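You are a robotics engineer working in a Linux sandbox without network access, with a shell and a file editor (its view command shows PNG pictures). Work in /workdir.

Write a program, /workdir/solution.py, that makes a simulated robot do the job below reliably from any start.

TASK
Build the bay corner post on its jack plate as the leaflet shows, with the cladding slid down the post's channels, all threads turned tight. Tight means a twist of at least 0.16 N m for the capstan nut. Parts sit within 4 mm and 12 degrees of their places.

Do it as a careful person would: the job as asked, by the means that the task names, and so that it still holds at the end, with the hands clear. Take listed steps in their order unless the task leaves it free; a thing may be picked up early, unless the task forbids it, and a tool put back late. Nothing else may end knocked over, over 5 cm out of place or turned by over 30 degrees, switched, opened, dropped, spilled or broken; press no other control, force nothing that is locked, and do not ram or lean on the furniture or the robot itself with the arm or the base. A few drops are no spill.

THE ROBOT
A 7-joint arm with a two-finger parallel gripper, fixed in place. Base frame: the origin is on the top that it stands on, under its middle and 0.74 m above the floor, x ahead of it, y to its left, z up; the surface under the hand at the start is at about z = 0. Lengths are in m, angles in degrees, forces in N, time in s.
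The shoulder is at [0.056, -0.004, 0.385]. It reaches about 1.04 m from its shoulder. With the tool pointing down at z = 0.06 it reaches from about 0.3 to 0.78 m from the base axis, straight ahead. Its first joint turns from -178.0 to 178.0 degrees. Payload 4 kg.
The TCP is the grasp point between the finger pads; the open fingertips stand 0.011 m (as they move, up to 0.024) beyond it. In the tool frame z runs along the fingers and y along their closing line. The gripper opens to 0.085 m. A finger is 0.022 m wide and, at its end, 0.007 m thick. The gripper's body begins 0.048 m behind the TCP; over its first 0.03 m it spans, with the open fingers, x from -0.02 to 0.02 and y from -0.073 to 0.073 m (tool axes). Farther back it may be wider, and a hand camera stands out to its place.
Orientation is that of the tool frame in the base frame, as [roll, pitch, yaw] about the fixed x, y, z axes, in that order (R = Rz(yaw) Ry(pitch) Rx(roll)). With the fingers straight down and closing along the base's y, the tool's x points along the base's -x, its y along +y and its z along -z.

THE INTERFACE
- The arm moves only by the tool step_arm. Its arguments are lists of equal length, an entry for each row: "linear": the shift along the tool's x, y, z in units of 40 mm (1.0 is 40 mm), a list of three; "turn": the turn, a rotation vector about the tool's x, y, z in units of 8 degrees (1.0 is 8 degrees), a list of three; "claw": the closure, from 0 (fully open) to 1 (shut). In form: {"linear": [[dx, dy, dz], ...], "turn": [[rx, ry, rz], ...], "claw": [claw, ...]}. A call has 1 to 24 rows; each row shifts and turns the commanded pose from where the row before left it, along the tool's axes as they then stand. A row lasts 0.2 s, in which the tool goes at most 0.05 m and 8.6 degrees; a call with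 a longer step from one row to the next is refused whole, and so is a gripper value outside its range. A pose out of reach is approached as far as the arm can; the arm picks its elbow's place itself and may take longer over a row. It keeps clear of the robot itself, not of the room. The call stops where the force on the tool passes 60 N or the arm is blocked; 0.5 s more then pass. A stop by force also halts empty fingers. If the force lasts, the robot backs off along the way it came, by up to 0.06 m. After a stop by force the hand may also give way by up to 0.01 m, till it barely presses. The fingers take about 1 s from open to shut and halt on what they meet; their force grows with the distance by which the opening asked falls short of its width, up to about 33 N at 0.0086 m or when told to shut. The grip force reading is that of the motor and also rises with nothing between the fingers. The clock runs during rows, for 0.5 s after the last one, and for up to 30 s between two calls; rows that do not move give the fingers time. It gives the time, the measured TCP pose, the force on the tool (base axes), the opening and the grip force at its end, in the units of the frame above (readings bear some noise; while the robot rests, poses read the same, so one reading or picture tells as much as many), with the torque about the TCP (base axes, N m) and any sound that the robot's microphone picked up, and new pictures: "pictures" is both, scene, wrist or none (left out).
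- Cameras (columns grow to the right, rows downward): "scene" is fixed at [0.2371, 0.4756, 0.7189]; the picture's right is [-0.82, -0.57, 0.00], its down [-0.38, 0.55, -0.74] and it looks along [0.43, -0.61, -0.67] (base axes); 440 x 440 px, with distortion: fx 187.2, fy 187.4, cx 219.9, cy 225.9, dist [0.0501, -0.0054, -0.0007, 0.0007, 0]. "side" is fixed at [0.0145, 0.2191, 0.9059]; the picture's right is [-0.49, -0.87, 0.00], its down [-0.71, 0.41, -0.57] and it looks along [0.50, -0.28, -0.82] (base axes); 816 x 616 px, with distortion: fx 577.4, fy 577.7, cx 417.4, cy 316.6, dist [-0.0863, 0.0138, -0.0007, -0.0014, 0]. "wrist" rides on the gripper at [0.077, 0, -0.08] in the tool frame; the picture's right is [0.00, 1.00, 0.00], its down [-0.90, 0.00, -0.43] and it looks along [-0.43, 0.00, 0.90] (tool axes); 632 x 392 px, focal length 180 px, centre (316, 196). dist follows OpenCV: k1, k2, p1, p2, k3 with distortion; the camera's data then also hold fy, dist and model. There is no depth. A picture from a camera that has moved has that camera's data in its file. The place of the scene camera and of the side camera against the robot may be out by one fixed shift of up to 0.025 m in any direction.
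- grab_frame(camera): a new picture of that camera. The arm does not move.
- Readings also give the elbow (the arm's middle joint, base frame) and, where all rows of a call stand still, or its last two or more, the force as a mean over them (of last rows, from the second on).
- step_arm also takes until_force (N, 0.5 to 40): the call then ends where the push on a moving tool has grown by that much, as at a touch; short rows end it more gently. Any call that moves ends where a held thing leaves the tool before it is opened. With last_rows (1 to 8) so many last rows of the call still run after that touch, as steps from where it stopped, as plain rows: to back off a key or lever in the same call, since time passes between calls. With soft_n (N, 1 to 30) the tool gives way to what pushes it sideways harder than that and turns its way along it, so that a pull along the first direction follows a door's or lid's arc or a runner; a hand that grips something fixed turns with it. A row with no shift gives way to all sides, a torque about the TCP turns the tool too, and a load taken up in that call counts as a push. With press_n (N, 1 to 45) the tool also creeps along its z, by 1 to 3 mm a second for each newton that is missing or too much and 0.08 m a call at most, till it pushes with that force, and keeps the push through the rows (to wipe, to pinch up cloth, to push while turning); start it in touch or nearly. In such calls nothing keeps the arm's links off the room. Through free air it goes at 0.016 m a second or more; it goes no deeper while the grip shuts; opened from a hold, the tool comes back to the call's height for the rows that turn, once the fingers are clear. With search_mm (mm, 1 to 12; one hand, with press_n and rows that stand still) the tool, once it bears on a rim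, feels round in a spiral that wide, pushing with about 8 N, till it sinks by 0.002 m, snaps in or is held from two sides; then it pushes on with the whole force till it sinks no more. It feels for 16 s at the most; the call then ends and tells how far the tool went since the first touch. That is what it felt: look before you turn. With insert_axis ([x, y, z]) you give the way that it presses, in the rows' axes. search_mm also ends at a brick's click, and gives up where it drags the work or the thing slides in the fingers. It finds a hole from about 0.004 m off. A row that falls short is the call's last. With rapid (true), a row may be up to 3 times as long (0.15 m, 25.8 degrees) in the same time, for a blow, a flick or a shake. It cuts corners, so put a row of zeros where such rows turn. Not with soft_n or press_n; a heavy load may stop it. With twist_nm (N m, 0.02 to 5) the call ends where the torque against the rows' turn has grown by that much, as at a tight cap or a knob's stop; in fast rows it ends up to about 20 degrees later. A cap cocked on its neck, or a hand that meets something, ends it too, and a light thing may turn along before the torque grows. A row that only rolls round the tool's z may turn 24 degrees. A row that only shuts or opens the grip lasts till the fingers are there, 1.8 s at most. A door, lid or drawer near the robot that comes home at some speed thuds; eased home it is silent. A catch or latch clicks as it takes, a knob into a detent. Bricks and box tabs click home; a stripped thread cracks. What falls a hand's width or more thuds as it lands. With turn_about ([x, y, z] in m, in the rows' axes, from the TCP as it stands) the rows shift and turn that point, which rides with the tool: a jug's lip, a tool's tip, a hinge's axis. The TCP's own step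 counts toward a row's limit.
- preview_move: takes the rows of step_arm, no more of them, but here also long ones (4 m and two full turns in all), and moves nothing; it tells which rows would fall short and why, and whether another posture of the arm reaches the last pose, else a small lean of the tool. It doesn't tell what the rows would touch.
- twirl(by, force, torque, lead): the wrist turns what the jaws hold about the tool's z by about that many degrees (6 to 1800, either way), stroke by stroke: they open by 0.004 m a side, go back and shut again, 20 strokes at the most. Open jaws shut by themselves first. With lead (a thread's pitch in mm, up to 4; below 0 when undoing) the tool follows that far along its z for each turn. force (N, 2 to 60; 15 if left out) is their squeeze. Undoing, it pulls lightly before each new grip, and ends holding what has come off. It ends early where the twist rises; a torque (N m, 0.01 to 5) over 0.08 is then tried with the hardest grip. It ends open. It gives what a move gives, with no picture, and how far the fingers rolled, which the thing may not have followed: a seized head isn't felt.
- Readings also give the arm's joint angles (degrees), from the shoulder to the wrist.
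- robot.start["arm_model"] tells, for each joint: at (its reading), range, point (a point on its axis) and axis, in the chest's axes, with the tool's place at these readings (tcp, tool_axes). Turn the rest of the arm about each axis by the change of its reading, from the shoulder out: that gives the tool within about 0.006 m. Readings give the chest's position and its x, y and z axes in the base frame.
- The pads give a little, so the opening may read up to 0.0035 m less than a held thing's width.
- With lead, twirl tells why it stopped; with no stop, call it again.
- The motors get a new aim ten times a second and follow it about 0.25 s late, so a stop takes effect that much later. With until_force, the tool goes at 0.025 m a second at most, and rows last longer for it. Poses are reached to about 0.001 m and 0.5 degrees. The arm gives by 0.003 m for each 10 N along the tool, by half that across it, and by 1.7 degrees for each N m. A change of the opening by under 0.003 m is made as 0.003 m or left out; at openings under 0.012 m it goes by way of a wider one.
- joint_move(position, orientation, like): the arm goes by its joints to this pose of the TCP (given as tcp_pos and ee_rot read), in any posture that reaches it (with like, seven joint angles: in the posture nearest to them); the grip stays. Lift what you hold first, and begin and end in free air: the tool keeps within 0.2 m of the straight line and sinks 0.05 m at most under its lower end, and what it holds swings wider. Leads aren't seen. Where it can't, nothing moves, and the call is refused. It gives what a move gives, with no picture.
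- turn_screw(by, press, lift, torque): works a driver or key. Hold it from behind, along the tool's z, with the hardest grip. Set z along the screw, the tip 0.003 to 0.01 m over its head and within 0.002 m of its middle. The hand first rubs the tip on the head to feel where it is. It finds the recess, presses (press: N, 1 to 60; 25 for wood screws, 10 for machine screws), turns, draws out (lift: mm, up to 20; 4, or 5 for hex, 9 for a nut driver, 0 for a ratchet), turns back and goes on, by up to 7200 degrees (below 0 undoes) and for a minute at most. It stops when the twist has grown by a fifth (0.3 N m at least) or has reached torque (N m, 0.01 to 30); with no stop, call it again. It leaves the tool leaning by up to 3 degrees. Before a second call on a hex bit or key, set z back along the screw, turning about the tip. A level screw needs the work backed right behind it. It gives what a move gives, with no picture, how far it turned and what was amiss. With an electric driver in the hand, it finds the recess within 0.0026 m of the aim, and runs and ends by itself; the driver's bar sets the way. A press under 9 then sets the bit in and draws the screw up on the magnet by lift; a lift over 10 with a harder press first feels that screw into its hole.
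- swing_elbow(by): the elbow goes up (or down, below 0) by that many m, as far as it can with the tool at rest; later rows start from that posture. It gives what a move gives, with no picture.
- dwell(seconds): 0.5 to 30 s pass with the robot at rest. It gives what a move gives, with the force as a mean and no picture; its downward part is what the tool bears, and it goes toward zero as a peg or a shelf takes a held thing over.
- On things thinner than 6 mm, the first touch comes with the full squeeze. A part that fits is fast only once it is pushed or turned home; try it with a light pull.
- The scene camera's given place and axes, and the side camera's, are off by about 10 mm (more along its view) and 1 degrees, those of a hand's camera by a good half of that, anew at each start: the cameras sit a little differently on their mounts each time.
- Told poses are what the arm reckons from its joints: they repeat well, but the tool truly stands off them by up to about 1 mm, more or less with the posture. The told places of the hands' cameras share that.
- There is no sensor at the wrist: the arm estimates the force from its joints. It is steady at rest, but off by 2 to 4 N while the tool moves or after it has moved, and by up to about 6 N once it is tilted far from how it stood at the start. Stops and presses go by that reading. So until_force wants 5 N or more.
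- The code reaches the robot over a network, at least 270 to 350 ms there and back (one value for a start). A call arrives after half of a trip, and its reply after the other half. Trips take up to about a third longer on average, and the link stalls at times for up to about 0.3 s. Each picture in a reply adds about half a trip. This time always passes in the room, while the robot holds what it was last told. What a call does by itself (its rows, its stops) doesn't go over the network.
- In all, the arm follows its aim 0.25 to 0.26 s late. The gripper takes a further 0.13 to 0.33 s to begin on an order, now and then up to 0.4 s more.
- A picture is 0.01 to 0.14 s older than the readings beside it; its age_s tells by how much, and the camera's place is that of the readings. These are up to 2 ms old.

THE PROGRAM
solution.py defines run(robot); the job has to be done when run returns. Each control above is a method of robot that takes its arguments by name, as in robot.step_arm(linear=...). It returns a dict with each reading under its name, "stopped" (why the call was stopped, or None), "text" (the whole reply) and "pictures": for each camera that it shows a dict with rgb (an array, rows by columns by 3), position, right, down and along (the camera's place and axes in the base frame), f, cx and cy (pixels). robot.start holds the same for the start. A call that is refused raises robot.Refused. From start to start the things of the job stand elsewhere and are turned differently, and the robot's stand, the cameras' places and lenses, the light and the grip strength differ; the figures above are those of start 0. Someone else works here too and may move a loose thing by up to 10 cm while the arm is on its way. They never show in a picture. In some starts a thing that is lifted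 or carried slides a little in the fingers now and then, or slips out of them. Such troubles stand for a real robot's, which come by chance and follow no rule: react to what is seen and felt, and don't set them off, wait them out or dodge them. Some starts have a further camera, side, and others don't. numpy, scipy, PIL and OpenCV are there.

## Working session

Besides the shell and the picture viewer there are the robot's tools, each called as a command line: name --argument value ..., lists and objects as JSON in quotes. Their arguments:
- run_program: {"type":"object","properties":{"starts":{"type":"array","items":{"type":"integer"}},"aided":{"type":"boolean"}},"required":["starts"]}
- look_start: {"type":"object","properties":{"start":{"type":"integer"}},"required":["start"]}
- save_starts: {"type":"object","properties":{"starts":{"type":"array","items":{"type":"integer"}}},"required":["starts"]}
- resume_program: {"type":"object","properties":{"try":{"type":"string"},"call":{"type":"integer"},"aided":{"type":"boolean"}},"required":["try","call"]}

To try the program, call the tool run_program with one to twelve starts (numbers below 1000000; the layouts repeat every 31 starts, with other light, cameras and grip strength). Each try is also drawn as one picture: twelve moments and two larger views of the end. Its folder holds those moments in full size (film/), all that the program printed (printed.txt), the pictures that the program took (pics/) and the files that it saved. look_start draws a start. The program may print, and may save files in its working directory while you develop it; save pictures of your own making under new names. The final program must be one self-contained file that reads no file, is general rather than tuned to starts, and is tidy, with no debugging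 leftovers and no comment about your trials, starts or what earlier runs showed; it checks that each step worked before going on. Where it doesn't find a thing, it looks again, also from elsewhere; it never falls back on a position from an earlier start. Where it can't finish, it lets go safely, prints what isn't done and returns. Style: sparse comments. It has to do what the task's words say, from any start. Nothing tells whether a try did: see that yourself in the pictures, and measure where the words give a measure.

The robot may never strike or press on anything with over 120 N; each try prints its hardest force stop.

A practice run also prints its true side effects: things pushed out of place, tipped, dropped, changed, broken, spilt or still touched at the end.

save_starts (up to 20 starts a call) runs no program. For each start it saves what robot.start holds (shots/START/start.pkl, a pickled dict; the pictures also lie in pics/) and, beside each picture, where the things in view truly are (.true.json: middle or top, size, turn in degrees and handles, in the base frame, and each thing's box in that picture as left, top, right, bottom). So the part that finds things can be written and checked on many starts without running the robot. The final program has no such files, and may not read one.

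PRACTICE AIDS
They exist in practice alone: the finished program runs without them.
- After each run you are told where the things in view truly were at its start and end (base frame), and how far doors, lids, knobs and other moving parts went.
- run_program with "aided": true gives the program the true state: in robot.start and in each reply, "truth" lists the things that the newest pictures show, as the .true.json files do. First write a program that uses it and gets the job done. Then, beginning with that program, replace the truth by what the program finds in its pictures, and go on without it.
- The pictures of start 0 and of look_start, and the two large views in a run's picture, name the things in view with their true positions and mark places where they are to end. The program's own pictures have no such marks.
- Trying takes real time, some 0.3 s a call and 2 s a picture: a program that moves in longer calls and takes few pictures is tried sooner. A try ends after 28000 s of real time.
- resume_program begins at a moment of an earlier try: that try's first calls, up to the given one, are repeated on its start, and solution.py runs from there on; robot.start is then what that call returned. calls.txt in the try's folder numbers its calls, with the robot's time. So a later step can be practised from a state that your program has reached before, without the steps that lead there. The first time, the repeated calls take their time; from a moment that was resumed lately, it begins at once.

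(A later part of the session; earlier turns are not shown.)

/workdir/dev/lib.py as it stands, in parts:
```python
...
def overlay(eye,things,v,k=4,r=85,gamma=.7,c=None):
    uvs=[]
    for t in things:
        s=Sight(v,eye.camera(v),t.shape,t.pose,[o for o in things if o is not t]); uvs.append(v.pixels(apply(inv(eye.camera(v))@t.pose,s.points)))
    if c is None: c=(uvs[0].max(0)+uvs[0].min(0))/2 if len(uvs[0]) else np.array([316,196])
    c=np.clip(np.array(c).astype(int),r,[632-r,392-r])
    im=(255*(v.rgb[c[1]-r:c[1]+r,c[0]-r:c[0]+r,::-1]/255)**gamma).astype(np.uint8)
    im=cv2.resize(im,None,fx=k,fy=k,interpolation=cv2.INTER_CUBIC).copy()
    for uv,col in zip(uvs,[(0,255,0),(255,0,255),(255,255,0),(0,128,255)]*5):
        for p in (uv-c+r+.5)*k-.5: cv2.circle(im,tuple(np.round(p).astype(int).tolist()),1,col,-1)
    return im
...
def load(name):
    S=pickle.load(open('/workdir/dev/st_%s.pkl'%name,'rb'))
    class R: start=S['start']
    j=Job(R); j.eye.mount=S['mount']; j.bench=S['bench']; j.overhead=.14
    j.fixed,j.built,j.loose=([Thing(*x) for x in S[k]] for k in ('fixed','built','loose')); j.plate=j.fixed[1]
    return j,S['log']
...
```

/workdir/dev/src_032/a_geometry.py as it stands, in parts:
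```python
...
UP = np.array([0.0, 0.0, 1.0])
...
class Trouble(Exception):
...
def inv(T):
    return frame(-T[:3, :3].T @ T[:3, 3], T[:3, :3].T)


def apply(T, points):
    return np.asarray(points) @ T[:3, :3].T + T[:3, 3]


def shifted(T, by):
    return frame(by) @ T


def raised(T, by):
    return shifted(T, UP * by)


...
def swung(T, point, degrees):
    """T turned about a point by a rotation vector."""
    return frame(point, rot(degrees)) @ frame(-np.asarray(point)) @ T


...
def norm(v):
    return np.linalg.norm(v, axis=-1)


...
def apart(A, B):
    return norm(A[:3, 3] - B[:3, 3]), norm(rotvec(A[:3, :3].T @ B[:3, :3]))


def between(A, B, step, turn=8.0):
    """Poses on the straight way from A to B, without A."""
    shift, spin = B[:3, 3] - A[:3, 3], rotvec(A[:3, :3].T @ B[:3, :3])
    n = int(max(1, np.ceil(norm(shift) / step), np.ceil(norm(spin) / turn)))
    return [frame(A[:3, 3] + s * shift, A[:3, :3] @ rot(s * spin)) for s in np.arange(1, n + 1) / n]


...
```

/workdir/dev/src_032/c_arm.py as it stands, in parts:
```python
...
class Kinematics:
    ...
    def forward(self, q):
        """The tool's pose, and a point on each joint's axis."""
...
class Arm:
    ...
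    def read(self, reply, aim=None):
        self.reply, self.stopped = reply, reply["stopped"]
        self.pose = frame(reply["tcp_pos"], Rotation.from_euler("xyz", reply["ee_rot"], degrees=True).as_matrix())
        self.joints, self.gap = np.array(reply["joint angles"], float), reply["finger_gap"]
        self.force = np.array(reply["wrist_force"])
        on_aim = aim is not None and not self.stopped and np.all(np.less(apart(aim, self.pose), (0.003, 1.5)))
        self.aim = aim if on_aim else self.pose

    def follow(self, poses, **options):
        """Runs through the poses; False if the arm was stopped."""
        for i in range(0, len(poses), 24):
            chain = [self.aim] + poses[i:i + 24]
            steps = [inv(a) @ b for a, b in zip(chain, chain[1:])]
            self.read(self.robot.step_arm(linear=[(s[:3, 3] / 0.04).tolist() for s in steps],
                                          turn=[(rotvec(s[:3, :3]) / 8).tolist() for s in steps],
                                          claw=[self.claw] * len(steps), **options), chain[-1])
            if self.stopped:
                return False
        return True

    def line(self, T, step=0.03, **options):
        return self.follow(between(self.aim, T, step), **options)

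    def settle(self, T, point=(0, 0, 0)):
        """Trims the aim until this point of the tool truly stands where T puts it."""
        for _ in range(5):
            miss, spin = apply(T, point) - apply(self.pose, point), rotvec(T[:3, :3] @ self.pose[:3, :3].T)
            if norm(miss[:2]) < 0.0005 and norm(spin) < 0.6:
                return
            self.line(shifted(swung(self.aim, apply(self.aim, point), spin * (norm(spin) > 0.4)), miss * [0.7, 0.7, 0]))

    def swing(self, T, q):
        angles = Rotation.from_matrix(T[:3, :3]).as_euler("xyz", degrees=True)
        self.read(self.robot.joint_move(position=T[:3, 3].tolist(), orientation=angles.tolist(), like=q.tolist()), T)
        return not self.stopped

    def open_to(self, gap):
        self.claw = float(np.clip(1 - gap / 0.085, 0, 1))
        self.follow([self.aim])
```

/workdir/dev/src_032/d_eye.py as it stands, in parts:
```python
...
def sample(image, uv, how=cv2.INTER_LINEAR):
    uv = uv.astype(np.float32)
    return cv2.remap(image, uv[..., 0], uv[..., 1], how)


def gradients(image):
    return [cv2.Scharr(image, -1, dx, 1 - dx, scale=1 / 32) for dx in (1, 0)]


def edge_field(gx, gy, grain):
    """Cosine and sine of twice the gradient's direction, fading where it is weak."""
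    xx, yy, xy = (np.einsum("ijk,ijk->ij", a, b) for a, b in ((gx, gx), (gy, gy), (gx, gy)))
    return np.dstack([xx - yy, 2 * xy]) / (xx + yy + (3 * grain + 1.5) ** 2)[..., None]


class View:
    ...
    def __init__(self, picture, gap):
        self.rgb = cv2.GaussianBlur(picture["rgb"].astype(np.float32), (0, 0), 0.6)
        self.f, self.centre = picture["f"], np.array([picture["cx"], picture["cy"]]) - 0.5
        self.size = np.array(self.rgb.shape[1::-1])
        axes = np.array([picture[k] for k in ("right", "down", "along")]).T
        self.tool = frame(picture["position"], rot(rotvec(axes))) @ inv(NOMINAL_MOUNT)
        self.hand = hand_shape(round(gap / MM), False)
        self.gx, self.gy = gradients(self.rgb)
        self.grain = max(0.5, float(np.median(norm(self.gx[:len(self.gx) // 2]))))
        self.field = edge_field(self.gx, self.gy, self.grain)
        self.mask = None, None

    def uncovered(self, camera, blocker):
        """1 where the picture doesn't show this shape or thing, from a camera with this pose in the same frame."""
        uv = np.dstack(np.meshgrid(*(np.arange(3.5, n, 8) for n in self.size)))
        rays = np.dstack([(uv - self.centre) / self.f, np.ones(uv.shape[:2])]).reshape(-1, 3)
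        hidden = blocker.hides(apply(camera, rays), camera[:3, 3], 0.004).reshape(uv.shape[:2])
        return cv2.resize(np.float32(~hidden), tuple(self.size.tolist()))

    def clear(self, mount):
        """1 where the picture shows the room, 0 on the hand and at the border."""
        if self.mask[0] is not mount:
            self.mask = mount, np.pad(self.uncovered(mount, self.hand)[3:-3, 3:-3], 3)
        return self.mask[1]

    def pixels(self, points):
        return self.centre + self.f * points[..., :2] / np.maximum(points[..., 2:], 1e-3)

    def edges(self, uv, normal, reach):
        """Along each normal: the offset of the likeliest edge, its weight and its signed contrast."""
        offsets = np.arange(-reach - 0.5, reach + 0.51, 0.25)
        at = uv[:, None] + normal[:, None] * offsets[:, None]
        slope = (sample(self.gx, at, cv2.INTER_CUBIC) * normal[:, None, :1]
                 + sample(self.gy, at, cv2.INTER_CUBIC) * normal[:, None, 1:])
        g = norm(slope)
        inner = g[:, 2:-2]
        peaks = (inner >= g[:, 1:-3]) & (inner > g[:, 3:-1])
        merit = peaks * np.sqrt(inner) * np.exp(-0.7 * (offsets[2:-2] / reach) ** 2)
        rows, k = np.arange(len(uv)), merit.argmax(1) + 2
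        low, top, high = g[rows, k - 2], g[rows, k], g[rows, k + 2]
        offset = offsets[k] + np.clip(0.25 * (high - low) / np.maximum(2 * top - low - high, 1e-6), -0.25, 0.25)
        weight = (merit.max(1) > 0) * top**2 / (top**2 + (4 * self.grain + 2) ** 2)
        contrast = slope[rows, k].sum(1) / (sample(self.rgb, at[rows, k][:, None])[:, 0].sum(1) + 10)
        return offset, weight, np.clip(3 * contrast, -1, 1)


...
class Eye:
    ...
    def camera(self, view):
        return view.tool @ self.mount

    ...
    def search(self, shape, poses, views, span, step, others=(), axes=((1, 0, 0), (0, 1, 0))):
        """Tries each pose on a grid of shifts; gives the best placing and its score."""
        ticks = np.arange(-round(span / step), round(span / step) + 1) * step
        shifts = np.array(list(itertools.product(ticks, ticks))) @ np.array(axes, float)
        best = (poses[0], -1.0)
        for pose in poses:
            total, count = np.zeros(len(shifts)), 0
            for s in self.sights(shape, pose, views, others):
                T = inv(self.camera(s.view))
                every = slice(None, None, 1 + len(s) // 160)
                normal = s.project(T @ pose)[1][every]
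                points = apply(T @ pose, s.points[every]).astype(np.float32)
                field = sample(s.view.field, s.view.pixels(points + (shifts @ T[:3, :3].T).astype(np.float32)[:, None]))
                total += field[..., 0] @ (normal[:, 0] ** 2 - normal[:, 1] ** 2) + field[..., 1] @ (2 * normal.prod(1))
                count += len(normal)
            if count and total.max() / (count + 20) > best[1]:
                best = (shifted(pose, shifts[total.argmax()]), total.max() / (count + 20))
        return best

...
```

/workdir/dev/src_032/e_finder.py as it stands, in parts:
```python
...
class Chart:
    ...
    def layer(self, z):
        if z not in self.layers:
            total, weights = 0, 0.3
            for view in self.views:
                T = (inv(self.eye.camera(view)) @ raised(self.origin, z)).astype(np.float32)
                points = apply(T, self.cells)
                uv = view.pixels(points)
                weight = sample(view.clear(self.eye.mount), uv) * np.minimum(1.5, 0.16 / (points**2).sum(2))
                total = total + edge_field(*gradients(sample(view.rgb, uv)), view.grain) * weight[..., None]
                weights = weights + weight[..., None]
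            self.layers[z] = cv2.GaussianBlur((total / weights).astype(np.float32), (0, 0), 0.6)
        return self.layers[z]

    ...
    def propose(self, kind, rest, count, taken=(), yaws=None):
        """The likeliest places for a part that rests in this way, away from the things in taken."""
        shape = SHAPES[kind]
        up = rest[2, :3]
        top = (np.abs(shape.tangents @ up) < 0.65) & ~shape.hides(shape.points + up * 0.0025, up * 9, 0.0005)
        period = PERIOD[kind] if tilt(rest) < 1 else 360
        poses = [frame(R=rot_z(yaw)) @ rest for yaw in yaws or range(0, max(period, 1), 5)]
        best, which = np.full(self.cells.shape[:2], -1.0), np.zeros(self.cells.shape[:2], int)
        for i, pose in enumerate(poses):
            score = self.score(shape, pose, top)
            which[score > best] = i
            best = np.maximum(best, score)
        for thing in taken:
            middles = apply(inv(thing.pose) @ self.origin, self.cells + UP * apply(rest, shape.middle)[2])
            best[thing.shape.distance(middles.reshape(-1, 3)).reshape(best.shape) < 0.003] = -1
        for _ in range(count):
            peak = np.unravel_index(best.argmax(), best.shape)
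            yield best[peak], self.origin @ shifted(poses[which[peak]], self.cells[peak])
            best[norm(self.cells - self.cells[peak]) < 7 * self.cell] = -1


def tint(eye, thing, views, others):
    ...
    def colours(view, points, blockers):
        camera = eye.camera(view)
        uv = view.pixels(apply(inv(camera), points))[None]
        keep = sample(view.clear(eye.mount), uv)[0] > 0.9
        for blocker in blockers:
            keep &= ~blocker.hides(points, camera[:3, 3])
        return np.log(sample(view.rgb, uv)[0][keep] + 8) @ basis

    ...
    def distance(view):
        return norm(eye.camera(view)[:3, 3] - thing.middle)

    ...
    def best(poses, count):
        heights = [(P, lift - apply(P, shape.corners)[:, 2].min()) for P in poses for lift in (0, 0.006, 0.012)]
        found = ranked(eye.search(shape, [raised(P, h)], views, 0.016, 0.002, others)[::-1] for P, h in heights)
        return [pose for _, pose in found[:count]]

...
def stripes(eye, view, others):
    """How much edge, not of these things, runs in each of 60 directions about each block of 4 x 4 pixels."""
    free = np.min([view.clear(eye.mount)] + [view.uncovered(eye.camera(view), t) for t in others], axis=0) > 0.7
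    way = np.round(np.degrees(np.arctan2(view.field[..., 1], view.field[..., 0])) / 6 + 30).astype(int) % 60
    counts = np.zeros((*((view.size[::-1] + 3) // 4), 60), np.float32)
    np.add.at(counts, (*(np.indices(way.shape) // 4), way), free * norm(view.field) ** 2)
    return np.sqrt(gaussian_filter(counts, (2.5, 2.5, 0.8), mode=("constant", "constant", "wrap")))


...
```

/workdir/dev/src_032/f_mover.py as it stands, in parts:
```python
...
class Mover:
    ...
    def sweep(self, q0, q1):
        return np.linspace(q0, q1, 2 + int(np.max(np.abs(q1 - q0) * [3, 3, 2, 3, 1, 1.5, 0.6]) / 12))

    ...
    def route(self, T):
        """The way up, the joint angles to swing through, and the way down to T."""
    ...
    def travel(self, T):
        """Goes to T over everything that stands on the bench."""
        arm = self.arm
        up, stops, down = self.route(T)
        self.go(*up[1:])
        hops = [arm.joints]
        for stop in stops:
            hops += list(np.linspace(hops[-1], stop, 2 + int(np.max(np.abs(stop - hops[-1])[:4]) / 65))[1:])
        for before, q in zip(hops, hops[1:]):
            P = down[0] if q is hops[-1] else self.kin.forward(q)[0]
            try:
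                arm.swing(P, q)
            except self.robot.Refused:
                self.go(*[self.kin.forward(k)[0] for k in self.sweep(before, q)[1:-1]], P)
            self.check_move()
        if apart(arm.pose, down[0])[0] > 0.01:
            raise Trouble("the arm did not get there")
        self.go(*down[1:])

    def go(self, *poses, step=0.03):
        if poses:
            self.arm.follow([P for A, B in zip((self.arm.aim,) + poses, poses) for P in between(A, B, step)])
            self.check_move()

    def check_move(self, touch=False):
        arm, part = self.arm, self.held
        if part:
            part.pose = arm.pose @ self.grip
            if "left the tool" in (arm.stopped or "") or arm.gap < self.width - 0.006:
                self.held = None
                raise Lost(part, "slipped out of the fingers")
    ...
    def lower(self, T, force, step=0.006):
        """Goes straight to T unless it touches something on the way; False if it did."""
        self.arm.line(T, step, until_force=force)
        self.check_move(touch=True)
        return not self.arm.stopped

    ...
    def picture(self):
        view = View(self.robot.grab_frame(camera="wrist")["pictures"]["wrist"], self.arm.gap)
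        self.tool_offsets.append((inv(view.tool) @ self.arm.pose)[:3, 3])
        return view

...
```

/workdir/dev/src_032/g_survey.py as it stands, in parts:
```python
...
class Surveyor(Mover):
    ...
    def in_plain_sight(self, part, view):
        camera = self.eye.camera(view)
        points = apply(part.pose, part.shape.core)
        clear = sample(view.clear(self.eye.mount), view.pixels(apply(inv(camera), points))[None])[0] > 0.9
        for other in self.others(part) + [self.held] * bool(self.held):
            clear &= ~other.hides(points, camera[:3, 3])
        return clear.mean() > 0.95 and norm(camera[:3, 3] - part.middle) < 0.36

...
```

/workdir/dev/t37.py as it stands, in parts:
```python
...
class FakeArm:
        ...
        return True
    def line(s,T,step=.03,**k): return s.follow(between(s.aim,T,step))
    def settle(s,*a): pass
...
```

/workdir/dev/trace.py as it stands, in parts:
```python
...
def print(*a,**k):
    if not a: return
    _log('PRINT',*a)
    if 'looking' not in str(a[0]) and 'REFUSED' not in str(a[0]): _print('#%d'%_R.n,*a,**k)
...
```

run_program --starts '[245]' --aided true

```text
start 245: the program ran to its end; ended at 831 s after 300 calls; force stops 0; side effects: none; picture: runs/033_start245/film.png
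truly, at the start (base frame, m): thrust washer middle [0.444, 0.203, 0.004], turned -84.0 degrees; post foot middle [0.388, 0.473, 0.015], turned -130.0 degrees; corner post middle [0.108, 0.307, 0.055], turned 159.0 degrees; frame adaptor middle [0.596, 0.378, 0.055], turned 122.0 degrees; frame adaptor middle [0.719, 0.491, 0.055], turned 50.0 degrees; corner cover middle [0.16, 0.434, 0.055], turned -174.0 degrees; post head middle [0.72, 0.264, 0.02], turned 13.0 degrees; capstan nut middle [0.512, 0.365, 0.009], turned 85.0 degrees; jack plate middle [0.4, 0.31, 0.03], turned 0.0 degrees
truly, at the end (base frame, m): thrust washer middle [0.401, 0.31, 0.036], turned -82.0 degrees; post foot middle [0.4, 0.31, 0.055], turned 180.0 degrees; corner post middle [0.4, 0.311, 0.101], turned 90.0 degrees; frame adaptor middle [0.4, 0.343, 0.101], turned 90.0 degrees; frame adaptor middle [0.432, 0.31, 0.101], turned 0.0 degrees; corner cover middle [0.394, 0.305, 0.101], turned 179.0 degrees; post head middle [0.4, 0.31, 0.158], turned 0.0 degrees; capstan nut middle [0.4, 0.31, 0.023], turned 85.0 degrees; jack plate middle [0.4, 0.31, 0.03], turned -1.0 degrees; leaflet middle [0.361, 0.655, 0.133], turned 3.0 degrees
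#298 The post is built.
```

```bash
cd /workdir; python3 - <<'E'
def sub(f,a,b):
    s=open(f).read(); assert s.count(a)==1,(f,a,s.count(a)); open(f,'w').write(s.replace(a,b))
f='src/d_eye.py'
sub(f,'''        self.rgb = cv2.GaussianBlur(picture["rgb"].astype(np.float32), (0, 0), 0.6)
''','''        self.packed = cv2.GaussianBlur(picture["rgb"].astype(np.uint16) * 256, (0, 0), 0.6)
''')
sub(f,'self.size = np.array(self.rgb.shape[1::-1])','self.size = np.array(self.packed.shape[1::-1])')
sub(f,'''        self.gx, self.gy = gradients(self.rgb)
        self.grain = max(0.5, float(np.median(norm(self.gx[:len(self.gx) // 2]))))
        self.field = edge_field(self.gx, self.gy, self.grain)
        self.mask = None, None
''','''        self.grain = max(0.5, float(np.median(norm(self.slopes()[0][:self.size[1] // 2]))))
        self.mask = None, None

    def colours(self, uv):
        return np.float32(sample(self.packed, uv)) / 256

    @lru_cache(5)
    def slopes(self):
        return gradients(np.float32(self.packed) / 256)

    @lru_cache(5)
    def field(self):
        return edge_field(*self.slopes(), self.grain)
''')
sub(f,'''    def clear(self, mount):
        """1 where the picture shows the room, 0 on the hand and at the border."""
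        if self.mask[0] is not mount:
            self.mask = mount, np.pad(self.uncovered(mount, self.hand)[3:-3, 3:-3], 3)
        return self.mask[1]
''','''    def clear(self, mount, uv):
        """1 where the picture shows the room, 0 on the hand and at the border."""
        if self.mask[0] is not mount:
            self.mask = mount, np.pad(np.uint8(255 * self.uncovered(mount, self.hand))[3:-3, 3:-3], 3)
        return np.float32(sample(self.mask[1], uv)) / 255
''')
sub(f,'''        slope = (sample(self.gx, at, cv2.INTER_CUBIC) * normal[:, None, :1]
                 + sample(self.gy, at, cv2.INTER_CUBIC) * normal[:, None, 1:])
''','''        slope = sum(sample(g, at, cv2.INTER_CUBIC) * n[:, None, None] for g, n in zip(self.slopes(), normal.T))
''')
sub(f,'(sample(self.rgb, at[rows, k][:, None])[:, 0].sum(1) + 10)','(self.colours(at[rows, k][None])[0].sum(1) + 10)')
sub(f,'''                field = sample(s.view.field, s.view.pixels(points + (shifts @ T[:3, :3].T).astype(np.float32)[:, None]))
''','''                field = sample(s.view.field(), s.view.pixels(points + np.float32(shifts @ T[:3, :3].T)[:, None]))
''')
f='src/e_finder.py'
sub(f,'sample(view.clear(self.eye.mount), uv) * np','view.clear(self.eye.mount, uv) * np')
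sub(f,'gradients(sample(view.rgb, uv))','gradients(view.colours(uv))')
sub(f,'sample(view.clear(eye.mount), uv)[0] > 0.9','view.clear(eye.mount, uv)[0] > 0.9')
sub(f,'np.log(sample(view.rgb, uv)[0][keep] + 8)','np.log(view.colours(uv)[0][keep] + 8)')
sub(f,'''    free = np.min([view.clear(eye.mount)] + [view.uncovered(eye.camera(view), t) for t in others], axis=0) > 0.7
    way = np.round(np.degrees(np.arctan2(view.field[..., 1], view.field[..., 0])) / 6 + 30).astype(int) % 60
''','''    field, free = view.field(), view.clear(eye.mount, np.dstack(np.meshgrid(*map(np.arange, view.size)))) > 0.7
    for thing in others:
        free &= view.uncovered(eye.camera(view), thing) > 0.7
    way = np.round(np.degrees(np.arctan2(field[..., 1], field[..., 0])) / 6 + 30).astype(int) % 60
''')
sub(f,'free * norm(view.field) ** 2','free * norm(field) ** 2')
sub(f,'''            middles = apply(inv(thing.pose) @ self.origin, self.cells + UP * apply(rest, shape.middle)[2])
            best[thing.shape.distance(middles.reshape(-1, 3)).reshape(best.shape) < 0.003] = -1
''','''            T = inv(thing.pose) @ raised(self.origin, apply(rest, shape.middle)[2])
            low, high = np.percentile(apply(inv(T), thing.shape.corners)[:, :2], (0, 100), axis=0)
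            near = np.all((self.cells[..., :2] > low - 0.005) & (self.cells[..., :2] < high + 0.005), axis=2)
            best[near] = np.where(thing.shape.distance(apply(T, self.cells[near])) < 0.003, -1, best[near])
''')
sub('src/g_survey.py','clear = sample(view.clear(self.eye.mount), view.pixels(apply(inv(camera), points))[None])[0] > 0.9','clear = view.clear(self.eye.mount, view.pixels(apply(inv(camera), points))[None])[0] > 0.9')
sub('dev/lib.py','(v.rgb[c[1]-r:c[1]+r,c[0]-r:c[0]+r,::-1]/255)','(v.packed[c[1]-r:c[1]+r,c[0]-r:c[0]+r,::-1]/256/255)')
E
cd dev; python3 t68.py 032_start244 300 & python3 t68.py 032_start253 300; wait
```

```text
log+numpy 60, after import 87
the nut slipped out of the fingers; looking for it
call 63 peak over log 151 ['apply', 'layer', 'score', 'propose', 'candidates', 'seek'] now 102 cpu 45
log+numpy 74, after import 101
The post is built.
call 262 peak over log 145 ['pixels', 'layer', 'score', 'propose', 'candidates', 'seek'] now 100 cpu 55DIVERGED at 63 joint_move step_arm
```

```bash
cd /workdir/dev; cat > t69.py <<'E'
import pickle,sys,glob,re,numpy as np
from collections import defaultdict
res=defaultdict(list)
N={'nut':'capstan nut','washer':'thrust washer','foot':'post foot','post':'corner post','cover':'corner cover','adaptor':'frame adaptor','head':'post head'}
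for d in sorted(sum([glob.glob('/workdir/runs/%s_start*'%r) for r in sys.argv[1:]],[])):
    try: L=pickle.load(open(d+'/log.pkl','rb'))
    except Exception as e: continue
    txt=open(d+'/dbg.txt').read()
    for m in re.finditer(r"#(\d+) \w+ RAISED Lost\('the (\w+) slipped",txt):
        i=int(m[1]); k,kw,o=L[i]
        if 'left the' not in (o['stopped'] or ''): continue
        prev=[x[2] for x in L[:i] if isinstance(x[2],dict) and 'tcp_pos' in x[2]][-1]
        a,b=np.array(prev['tcp_pos']),np.array(o['tcp_pos']); seg=np.linspace(a if k=='joint_move' else b,b,30)[:,:2]
        for x in L[i:i+20]:
            c=[t for t in (x[2].get('truth') or []) if t['name']==N[m[2]]] if isinstance(x[2],dict) and x[0]=='grab_frame' else []
            if c:
                t=min(c,key=lambda t:(t.get('tilt',0)<5 and m[2]=='adaptor',np.linalg.norm(seg-t['centre'][:2],axis=1).min()))
                res[(m[2],k[:4])].append('%d%s'%(1000*np.linalg.norm(seg-t['centre'][:2],axis=1).min(),'t' if t.get('tilt',0)>20 else '')); break
for k in sorted(res): print(k,' '.join(res[k]))
E
python3 t69.py 023 024 025 026 027 028 029 030 031 032 033; python3 - <<'E'
import pickle
L=pickle.load(open('/workdir/runs/032_start253/log.pkl','rb')); print(L[85][2]['text'][:900])
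E
```

```text
('adaptor', 'join') 84t 90t 0 78t 16t 85t 51t 76t 62t 99t 1 16t 5 6 12t 5
('adaptor', 'step') 84t 68t 77t 103t 7t 21t 93t 6 2 87t 77t 168t 16t 102t 22t 7 9 63t
('cover', 'join') 109t 203t 136t 104t 103t
('cover', 'step') 74t 67t 93t 148t 23 38t 8t 6 21 58t 25t 70t 4t
('foot', 'join') 3 3
('foot', 'step') 6 4 1 10 2 3 2 7 0 11 10
('head', 'join') 6t 16t 0 10t 7t 1t
('head', 'step') 0 0 21 2 1 2 6 2 4 35
('nut', 'join') 17 21 1 10 10 22 0 897t
('nut', 'step') 1 2 9 3 3 3 13 3 1 5
('post', 'join') 52t
('post', 'step') 0 115t 82t 124t 1
('washer', 'join') 69
('washer', 'step') 12 2 3 8 2
time: 233.7
tcp_pos: [0.5028, -0.0653, 0.1692]
ee_rot: [179.9, 0.1, -15.2]
wrist_force: [0.8, -0.9, -1.2]
wrist_torque: [0.22, 0.14, -0.09]
finger_gap: 0.0132
grasp_force: 0.9
joint angles: [-8.3, 36.5, 0.3, 104.5, -0.1, 39.1, -6.6]
elbow: [0.3069, -0.041, 0.723]
chest position: [0.0001, -0.0001, 0.385]
chest axes: [[1.0, 0.0001, 0.0], [-0.0001, 1.0, 0.0], [0.0, 0.0, 1.0]]
stopped: the held thing left the tool; the commanded pose is now the measured one
```

```bash
cd /workdir/dev; cat > t70.py <<'E'
import pickle,sys,glob,re,numpy as np
for d in sorted(sum([glob.glob('/workdir/runs/%s_start*'%r) for r in sys.argv[1:]],[])):
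    try: L=pickle.load(open(d+'/log.pkl','rb'))
    except Exception as e: continue
    for i,(k,kw,o) in enumerate(L):
        if isinstance(o,str) and k=='joint_move':
            for j in range(i+1,i+6):
                r=L[j][2]
                if isinstance(r,dict) and 'tcp_pos' in r and np.linalg.norm(np.subtract(r['tcp_pos'],kw['position']))<.005:
                    print(d[-12:],i,np.round(kw['like']).astype(int),np.round(np.subtract(r['joint angles'],kw['like'])).astype(int),o[:60]); break
            else: print(d[-12:],i,'not reached',o[:80])
E
python3 t70.py 028 029 030 031 032 | cut -c1-170 | tail -42
```

```text
029_start239 180 not reached it found no way there; nothing moved
/030_start12 211 [  85   15    0  125   18   43 -112] [-6  0 -7  0  2  1 -2] it found no way there; nothing moved
/030_start12 242 [ 81  18   0 136  47  50  33] [-6  0 -7 -1  1  2 -1] it found no way there; nothing moved
/030_start28 207 [ 80  14   0 122   4  32 -13] [-28   3 -34  -1  18   2 -18] it found no way there; nothing moved
s/030_start6 92 [ 19  36   0 118  87 -13 -64] [-16   2 -22  -1 -44  13  48] it found no way there; nothing moved
s/030_start9 430 [ 79  33   0 124  64  58  28] [-27   7 -37  -1   9  21  -9] it found no way there; nothing moved
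s/031_start1 98 [  8  28   0 123  99 -19  14] [ 5  0  6  0 -1 -3  0] it found no way there; nothing moved
s/031_start1 138 [-60  45   0 136 100 -72   0] [ 5  0  8  0  0 -5  1] it found no way there; nothing moved
s/031_start1 278 [41 43 -1 68 -1 50  4] [ 13   1  26   1 -24   3  15] it found no way there; nothing moved
s/031_start1 303 [-45  35   0 130  94 -73 -16] [-46  52 -94  -1 -28  93  36] it found no way there; nothing moved
s/031_start2 139 [-80  34   0 118 103 -77 -29] [ -43   57 -103   -2  -54  113   66] it found no way there; nothing moved
s/031_start2 303 [  6  24   0 130 -59  60 151] [-26   5 -34  -1  10 -14 -11] it found no way there; nothing moved
s/031_start5 110 [-89  30   0 126 110 -79 -23] [ -45   57 -102   -2  -69  114   67] it found no way there; nothing moved
s/031_start5 304 [-82  36   0 129  92 -72 -16] [-46  50 -92  -1 -25  89  36] it found no way there; nothing moved
s/031_start8 238 [  94   38    0  119 -114  -81   23] [21  3 31  1 -8 17 10] it found no way there; nothing moved
s/031_start8 282 [  93   39    0  114 -118  -84   25] [16  1 22  1 -6 12  7] it found no way there; nothing moved
s/031_start8 438 [-61  30   0 129 111 -79 -20] [-34  10 -48  -1  12  26 -15] it found no way there; nothing moved
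s/031_start8 486 [  2  24   1 133 -75 -11 -21] [ 10   0  13   0  12   5 -13] it found no way there; nothing moved
s/031_start8 488 [ 41  32   0 138 -85 -71  10] [20  2 27  1  1 15 -2] it found no way there; nothing moved
032_start249 172 [38 47 -1 62 -7 66 53] [  7   0  15   0 -12   2   7] it found no way there; nothing moved
032_start250 64 [-52  34   0 126  82 -20 -43] [-20   3 -27   0 -26  15  30] it found no way there; nothing moved
```

```bash
cd /workdir/dev; cat > t71.py <<'E'
from lib import *
K=Kinematics(pickle.load(open('/workdir/shots/0/start.pkl','rb')))
for q,d in (([80,14,0,122,4,32,-13],[-28,3,-34,-1,18,2,-18]),([19,36,0,118,87,-13,-64],[-16,2,-22,-1,-44,13,48]),([79,33,0,124,64,58,28],[-27,7,-37,-1,9,21,-9]),([41,43,-1,68,-1,50,4],[13,1,26,1,-24,3,15]),([-45,35,0,130,94,-73,-16],[-46,52,-94,-1,-28,93,36]),([-61,30,0,129,111,-79,-20],[-34,10,-48,-1,12,26,-15])):
    q,d=np.array(q,float),np.array(d,float); T=K.forward(q)[0]
    M=K.forward(q+d/2)[0]; print(d,np.round((M-T)[:3,3]*1000),round(apart(M,T)[1]),'elbow dz',round((K.forward(q)[1][3,2]-K.forward(q+d)[1][3,2])*1000))
E
python3 t71.py
```

```text
[-28.   3. -34.  -1.  18.   2. -18.] [-0. -2. -3.] 1 elbow dz 5
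[-16.   2. -22.  -1. -44.  13.  48.] [14. -1.  4.] 3 elbow dz 7
[-27.   7. -37.  -1.   9.  21.  -9.] [ 0. -7. -6.] 2 elbow dz 28
[ 13.   1.  26.   1. -24.   3.  15.] [-4. -4. -8.] 1 elbow dz 7
[-46.  52. -94.  -1. -28.  93.  36.] [  22.   37. -104.] 8 elbow dz 316
[-34.  10. -48.  -1.  12.  26. -15.] [ -8.  11. -16.] 4 elbow dz 39
```

```bash
cd /workdir; python3 - <<'E'
def sub(f,a,b):
    s=open(f).read(); assert s.count(a)==1,(f,a,s.count(a)); open(f,'w').write(s.replace(a,b))
sub('src/c_arm.py','''    def swing(self, T, q):
        angles = Rotation.from_matrix(T[:3, :3]).as_euler("xyz", degrees=True)
        self.read(self.robot.joint_move(position=T[:3, 3].tolist(), orientation=angles.tolist(), like=q.tolist()), T)
        return not self.stopped
''','''    def swing(self, T, q):
        """Goes to T by the joints, into the posture q; False if the robot refuses."""
        angles = Rotation.from_matrix(T[:3, :3]).as_euler("xyz", degrees=True).tolist()
        try:
            self.read(self.robot.joint_move(position=T[:3, 3].tolist(), orientation=angles, like=q.tolist()), T)
        except self.robot.Refused:
            return False
        return True
''')
sub('src/f_mover.py','''        arm = self.arm
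        up, stops, down = self.route(T)
        self.go(*up[1:])
        hops = [arm.joints]
        for stop in stops:
            hops += list(np.linspace(hops[-1], stop, 2 + int(np.max(np.abs(stop - hops[-1])[:4]) / 65))[1:])
        for before, q in zip(hops, hops[1:]):
            P = down[0] if q is hops[-1] else self.kin.forward(q)[0]
            try:
                arm.swing(P, q)
            except self.robot.Refused:
                self.go(*[self.kin.forward(k)[0] for k in self.sweep(before, q)[1:-1]], P)
            self.check_move()
        if apart(arm.pose, down[0])[0] > 0.01:
            raise Trouble("the arm did not get there")
        self.go(*down[1:])

    def go(self, *poses, step=0.03):
        if poses:
            self.arm.follow([P for A, B in zip((self.arm.aim,) + poses, poses) for P in between(A, B, step)])
            self.check_move()
''','''        up, stops, down = self.route(T)
        self.go(*up[1:])
        hops = [self.arm.joints]
        for stop in stops:
            count = np.max(np.abs(stop - hops[-1]) / [65, 65, 65, 65, 110, 55, 360])
            hops += list(np.linspace(hops[-1], stop, 2 + int(count))[1:])
        for before, q in zip(hops, hops[1:]):
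            self.hop(before, q, down[0] if q is hops[-1] else self.kin.forward(q)[0])
        if apart(self.arm.pose, down[0])[0] > 0.01:
            raise Trouble("the arm did not get there")
        self.go(*down[1:])

    def hop(self, before, q, T):
        """From one posture to the next, whose pose is T. A load goes by rows, which are gentler than a swing."""
        arm = self.arm
        if self.held or not arm.swing(T, q):
            arm.through([self.kin.forward(k)[0] for k in self.sweep(before, q)[1:-1]] + [T])
            self.check_move(touch=True)
            if "force" not in (arm.stopped or "") and np.abs(arm.joints - q).max() > 15:
                arm.swing(T, q)
        self.check_move()

    def go(self, *poses, step=0.03):
        if poses:
            self.arm.through(poses, step)
            self.check_move()
''')
sub('src/c_arm.py','''    def line(self, T, step=0.03, **options):
        return self.follow(between(self.aim, T, step), **options)
''','''    def through(self, poses, step=0.03, **options):
        self.follow([P for A, B in zip([self.aim, *poses], poses) for P in between(A, B, step)], **options)
''')
sub('src/c_arm.py','''        """Runs through the poses; False if the arm was stopped."""
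''','''        """One row for each pose, till the arm is stopped."""
''')
sub('src/c_arm.py','''            if self.stopped:
                return False
        return True
''','''            if self.stopped:
                return
''')
sub('src/c_arm.py','''            self.line(shifted(swung(self.aim, apply(self.aim, point), spin * (norm(spin) > 0.4)), miss * [0.7, 0.7, 0]))
''','''            aim = swung(self.aim, apply(self.aim, point), spin * (norm(spin) > 0.4))
            self.through([shifted(aim, miss * [0.7, 0.7, 0])])
''')
sub('src/f_mover.py','self.arm.line(T, step, until_force=force)','self.arm.through([T], step, until_force=force)')
sub('dev/t37.py','    def line(s,T,step=.03,**k): return s.follow(between(s.aim,T,step))','    through=Arm.through')
E
grep -n "\.line(" src/[c-i]*; cd dev; export OMP_NUM_THREADS=1; python3 t37.py 0 0 > a.txt & python3 t37.py 1 0 > b.txt; wait; cat a.txt b.txt; ./build.sh dbg.py trace.py; grep -h "stopped" /dev/null; python3 - <<'E'
import pickle,glob,re,collections
c=collections.Counter()
for f in glob.glob('/workdir/runs/03[0-2]*/log.pkl'):
    for k,kw,o in pickle.load(open(f,'rb')):
        if isinstance(o,dict) and o.get('stopped'): c[k,re.sub(r'[\d.]+','N',o['stopped'])[:150]]+=1
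for k,v in c.most_common(): print(v,k)
E
```

```text
158 ('step_arm', "stopped in row N: the force on the tool changed by as much as was asked; the commanded pose now lies on the row's line, as far along as the tool got")
25 ('step_arm', 'stopped in row N: the held thing left the tool; the commanded pose is now the measured one')
18 ('twirl', 'the twist at the wrist rose to the torque asked for')
8 ('joint_move', 'the held thing left the tool; the commanded pose is now the measured one')
```

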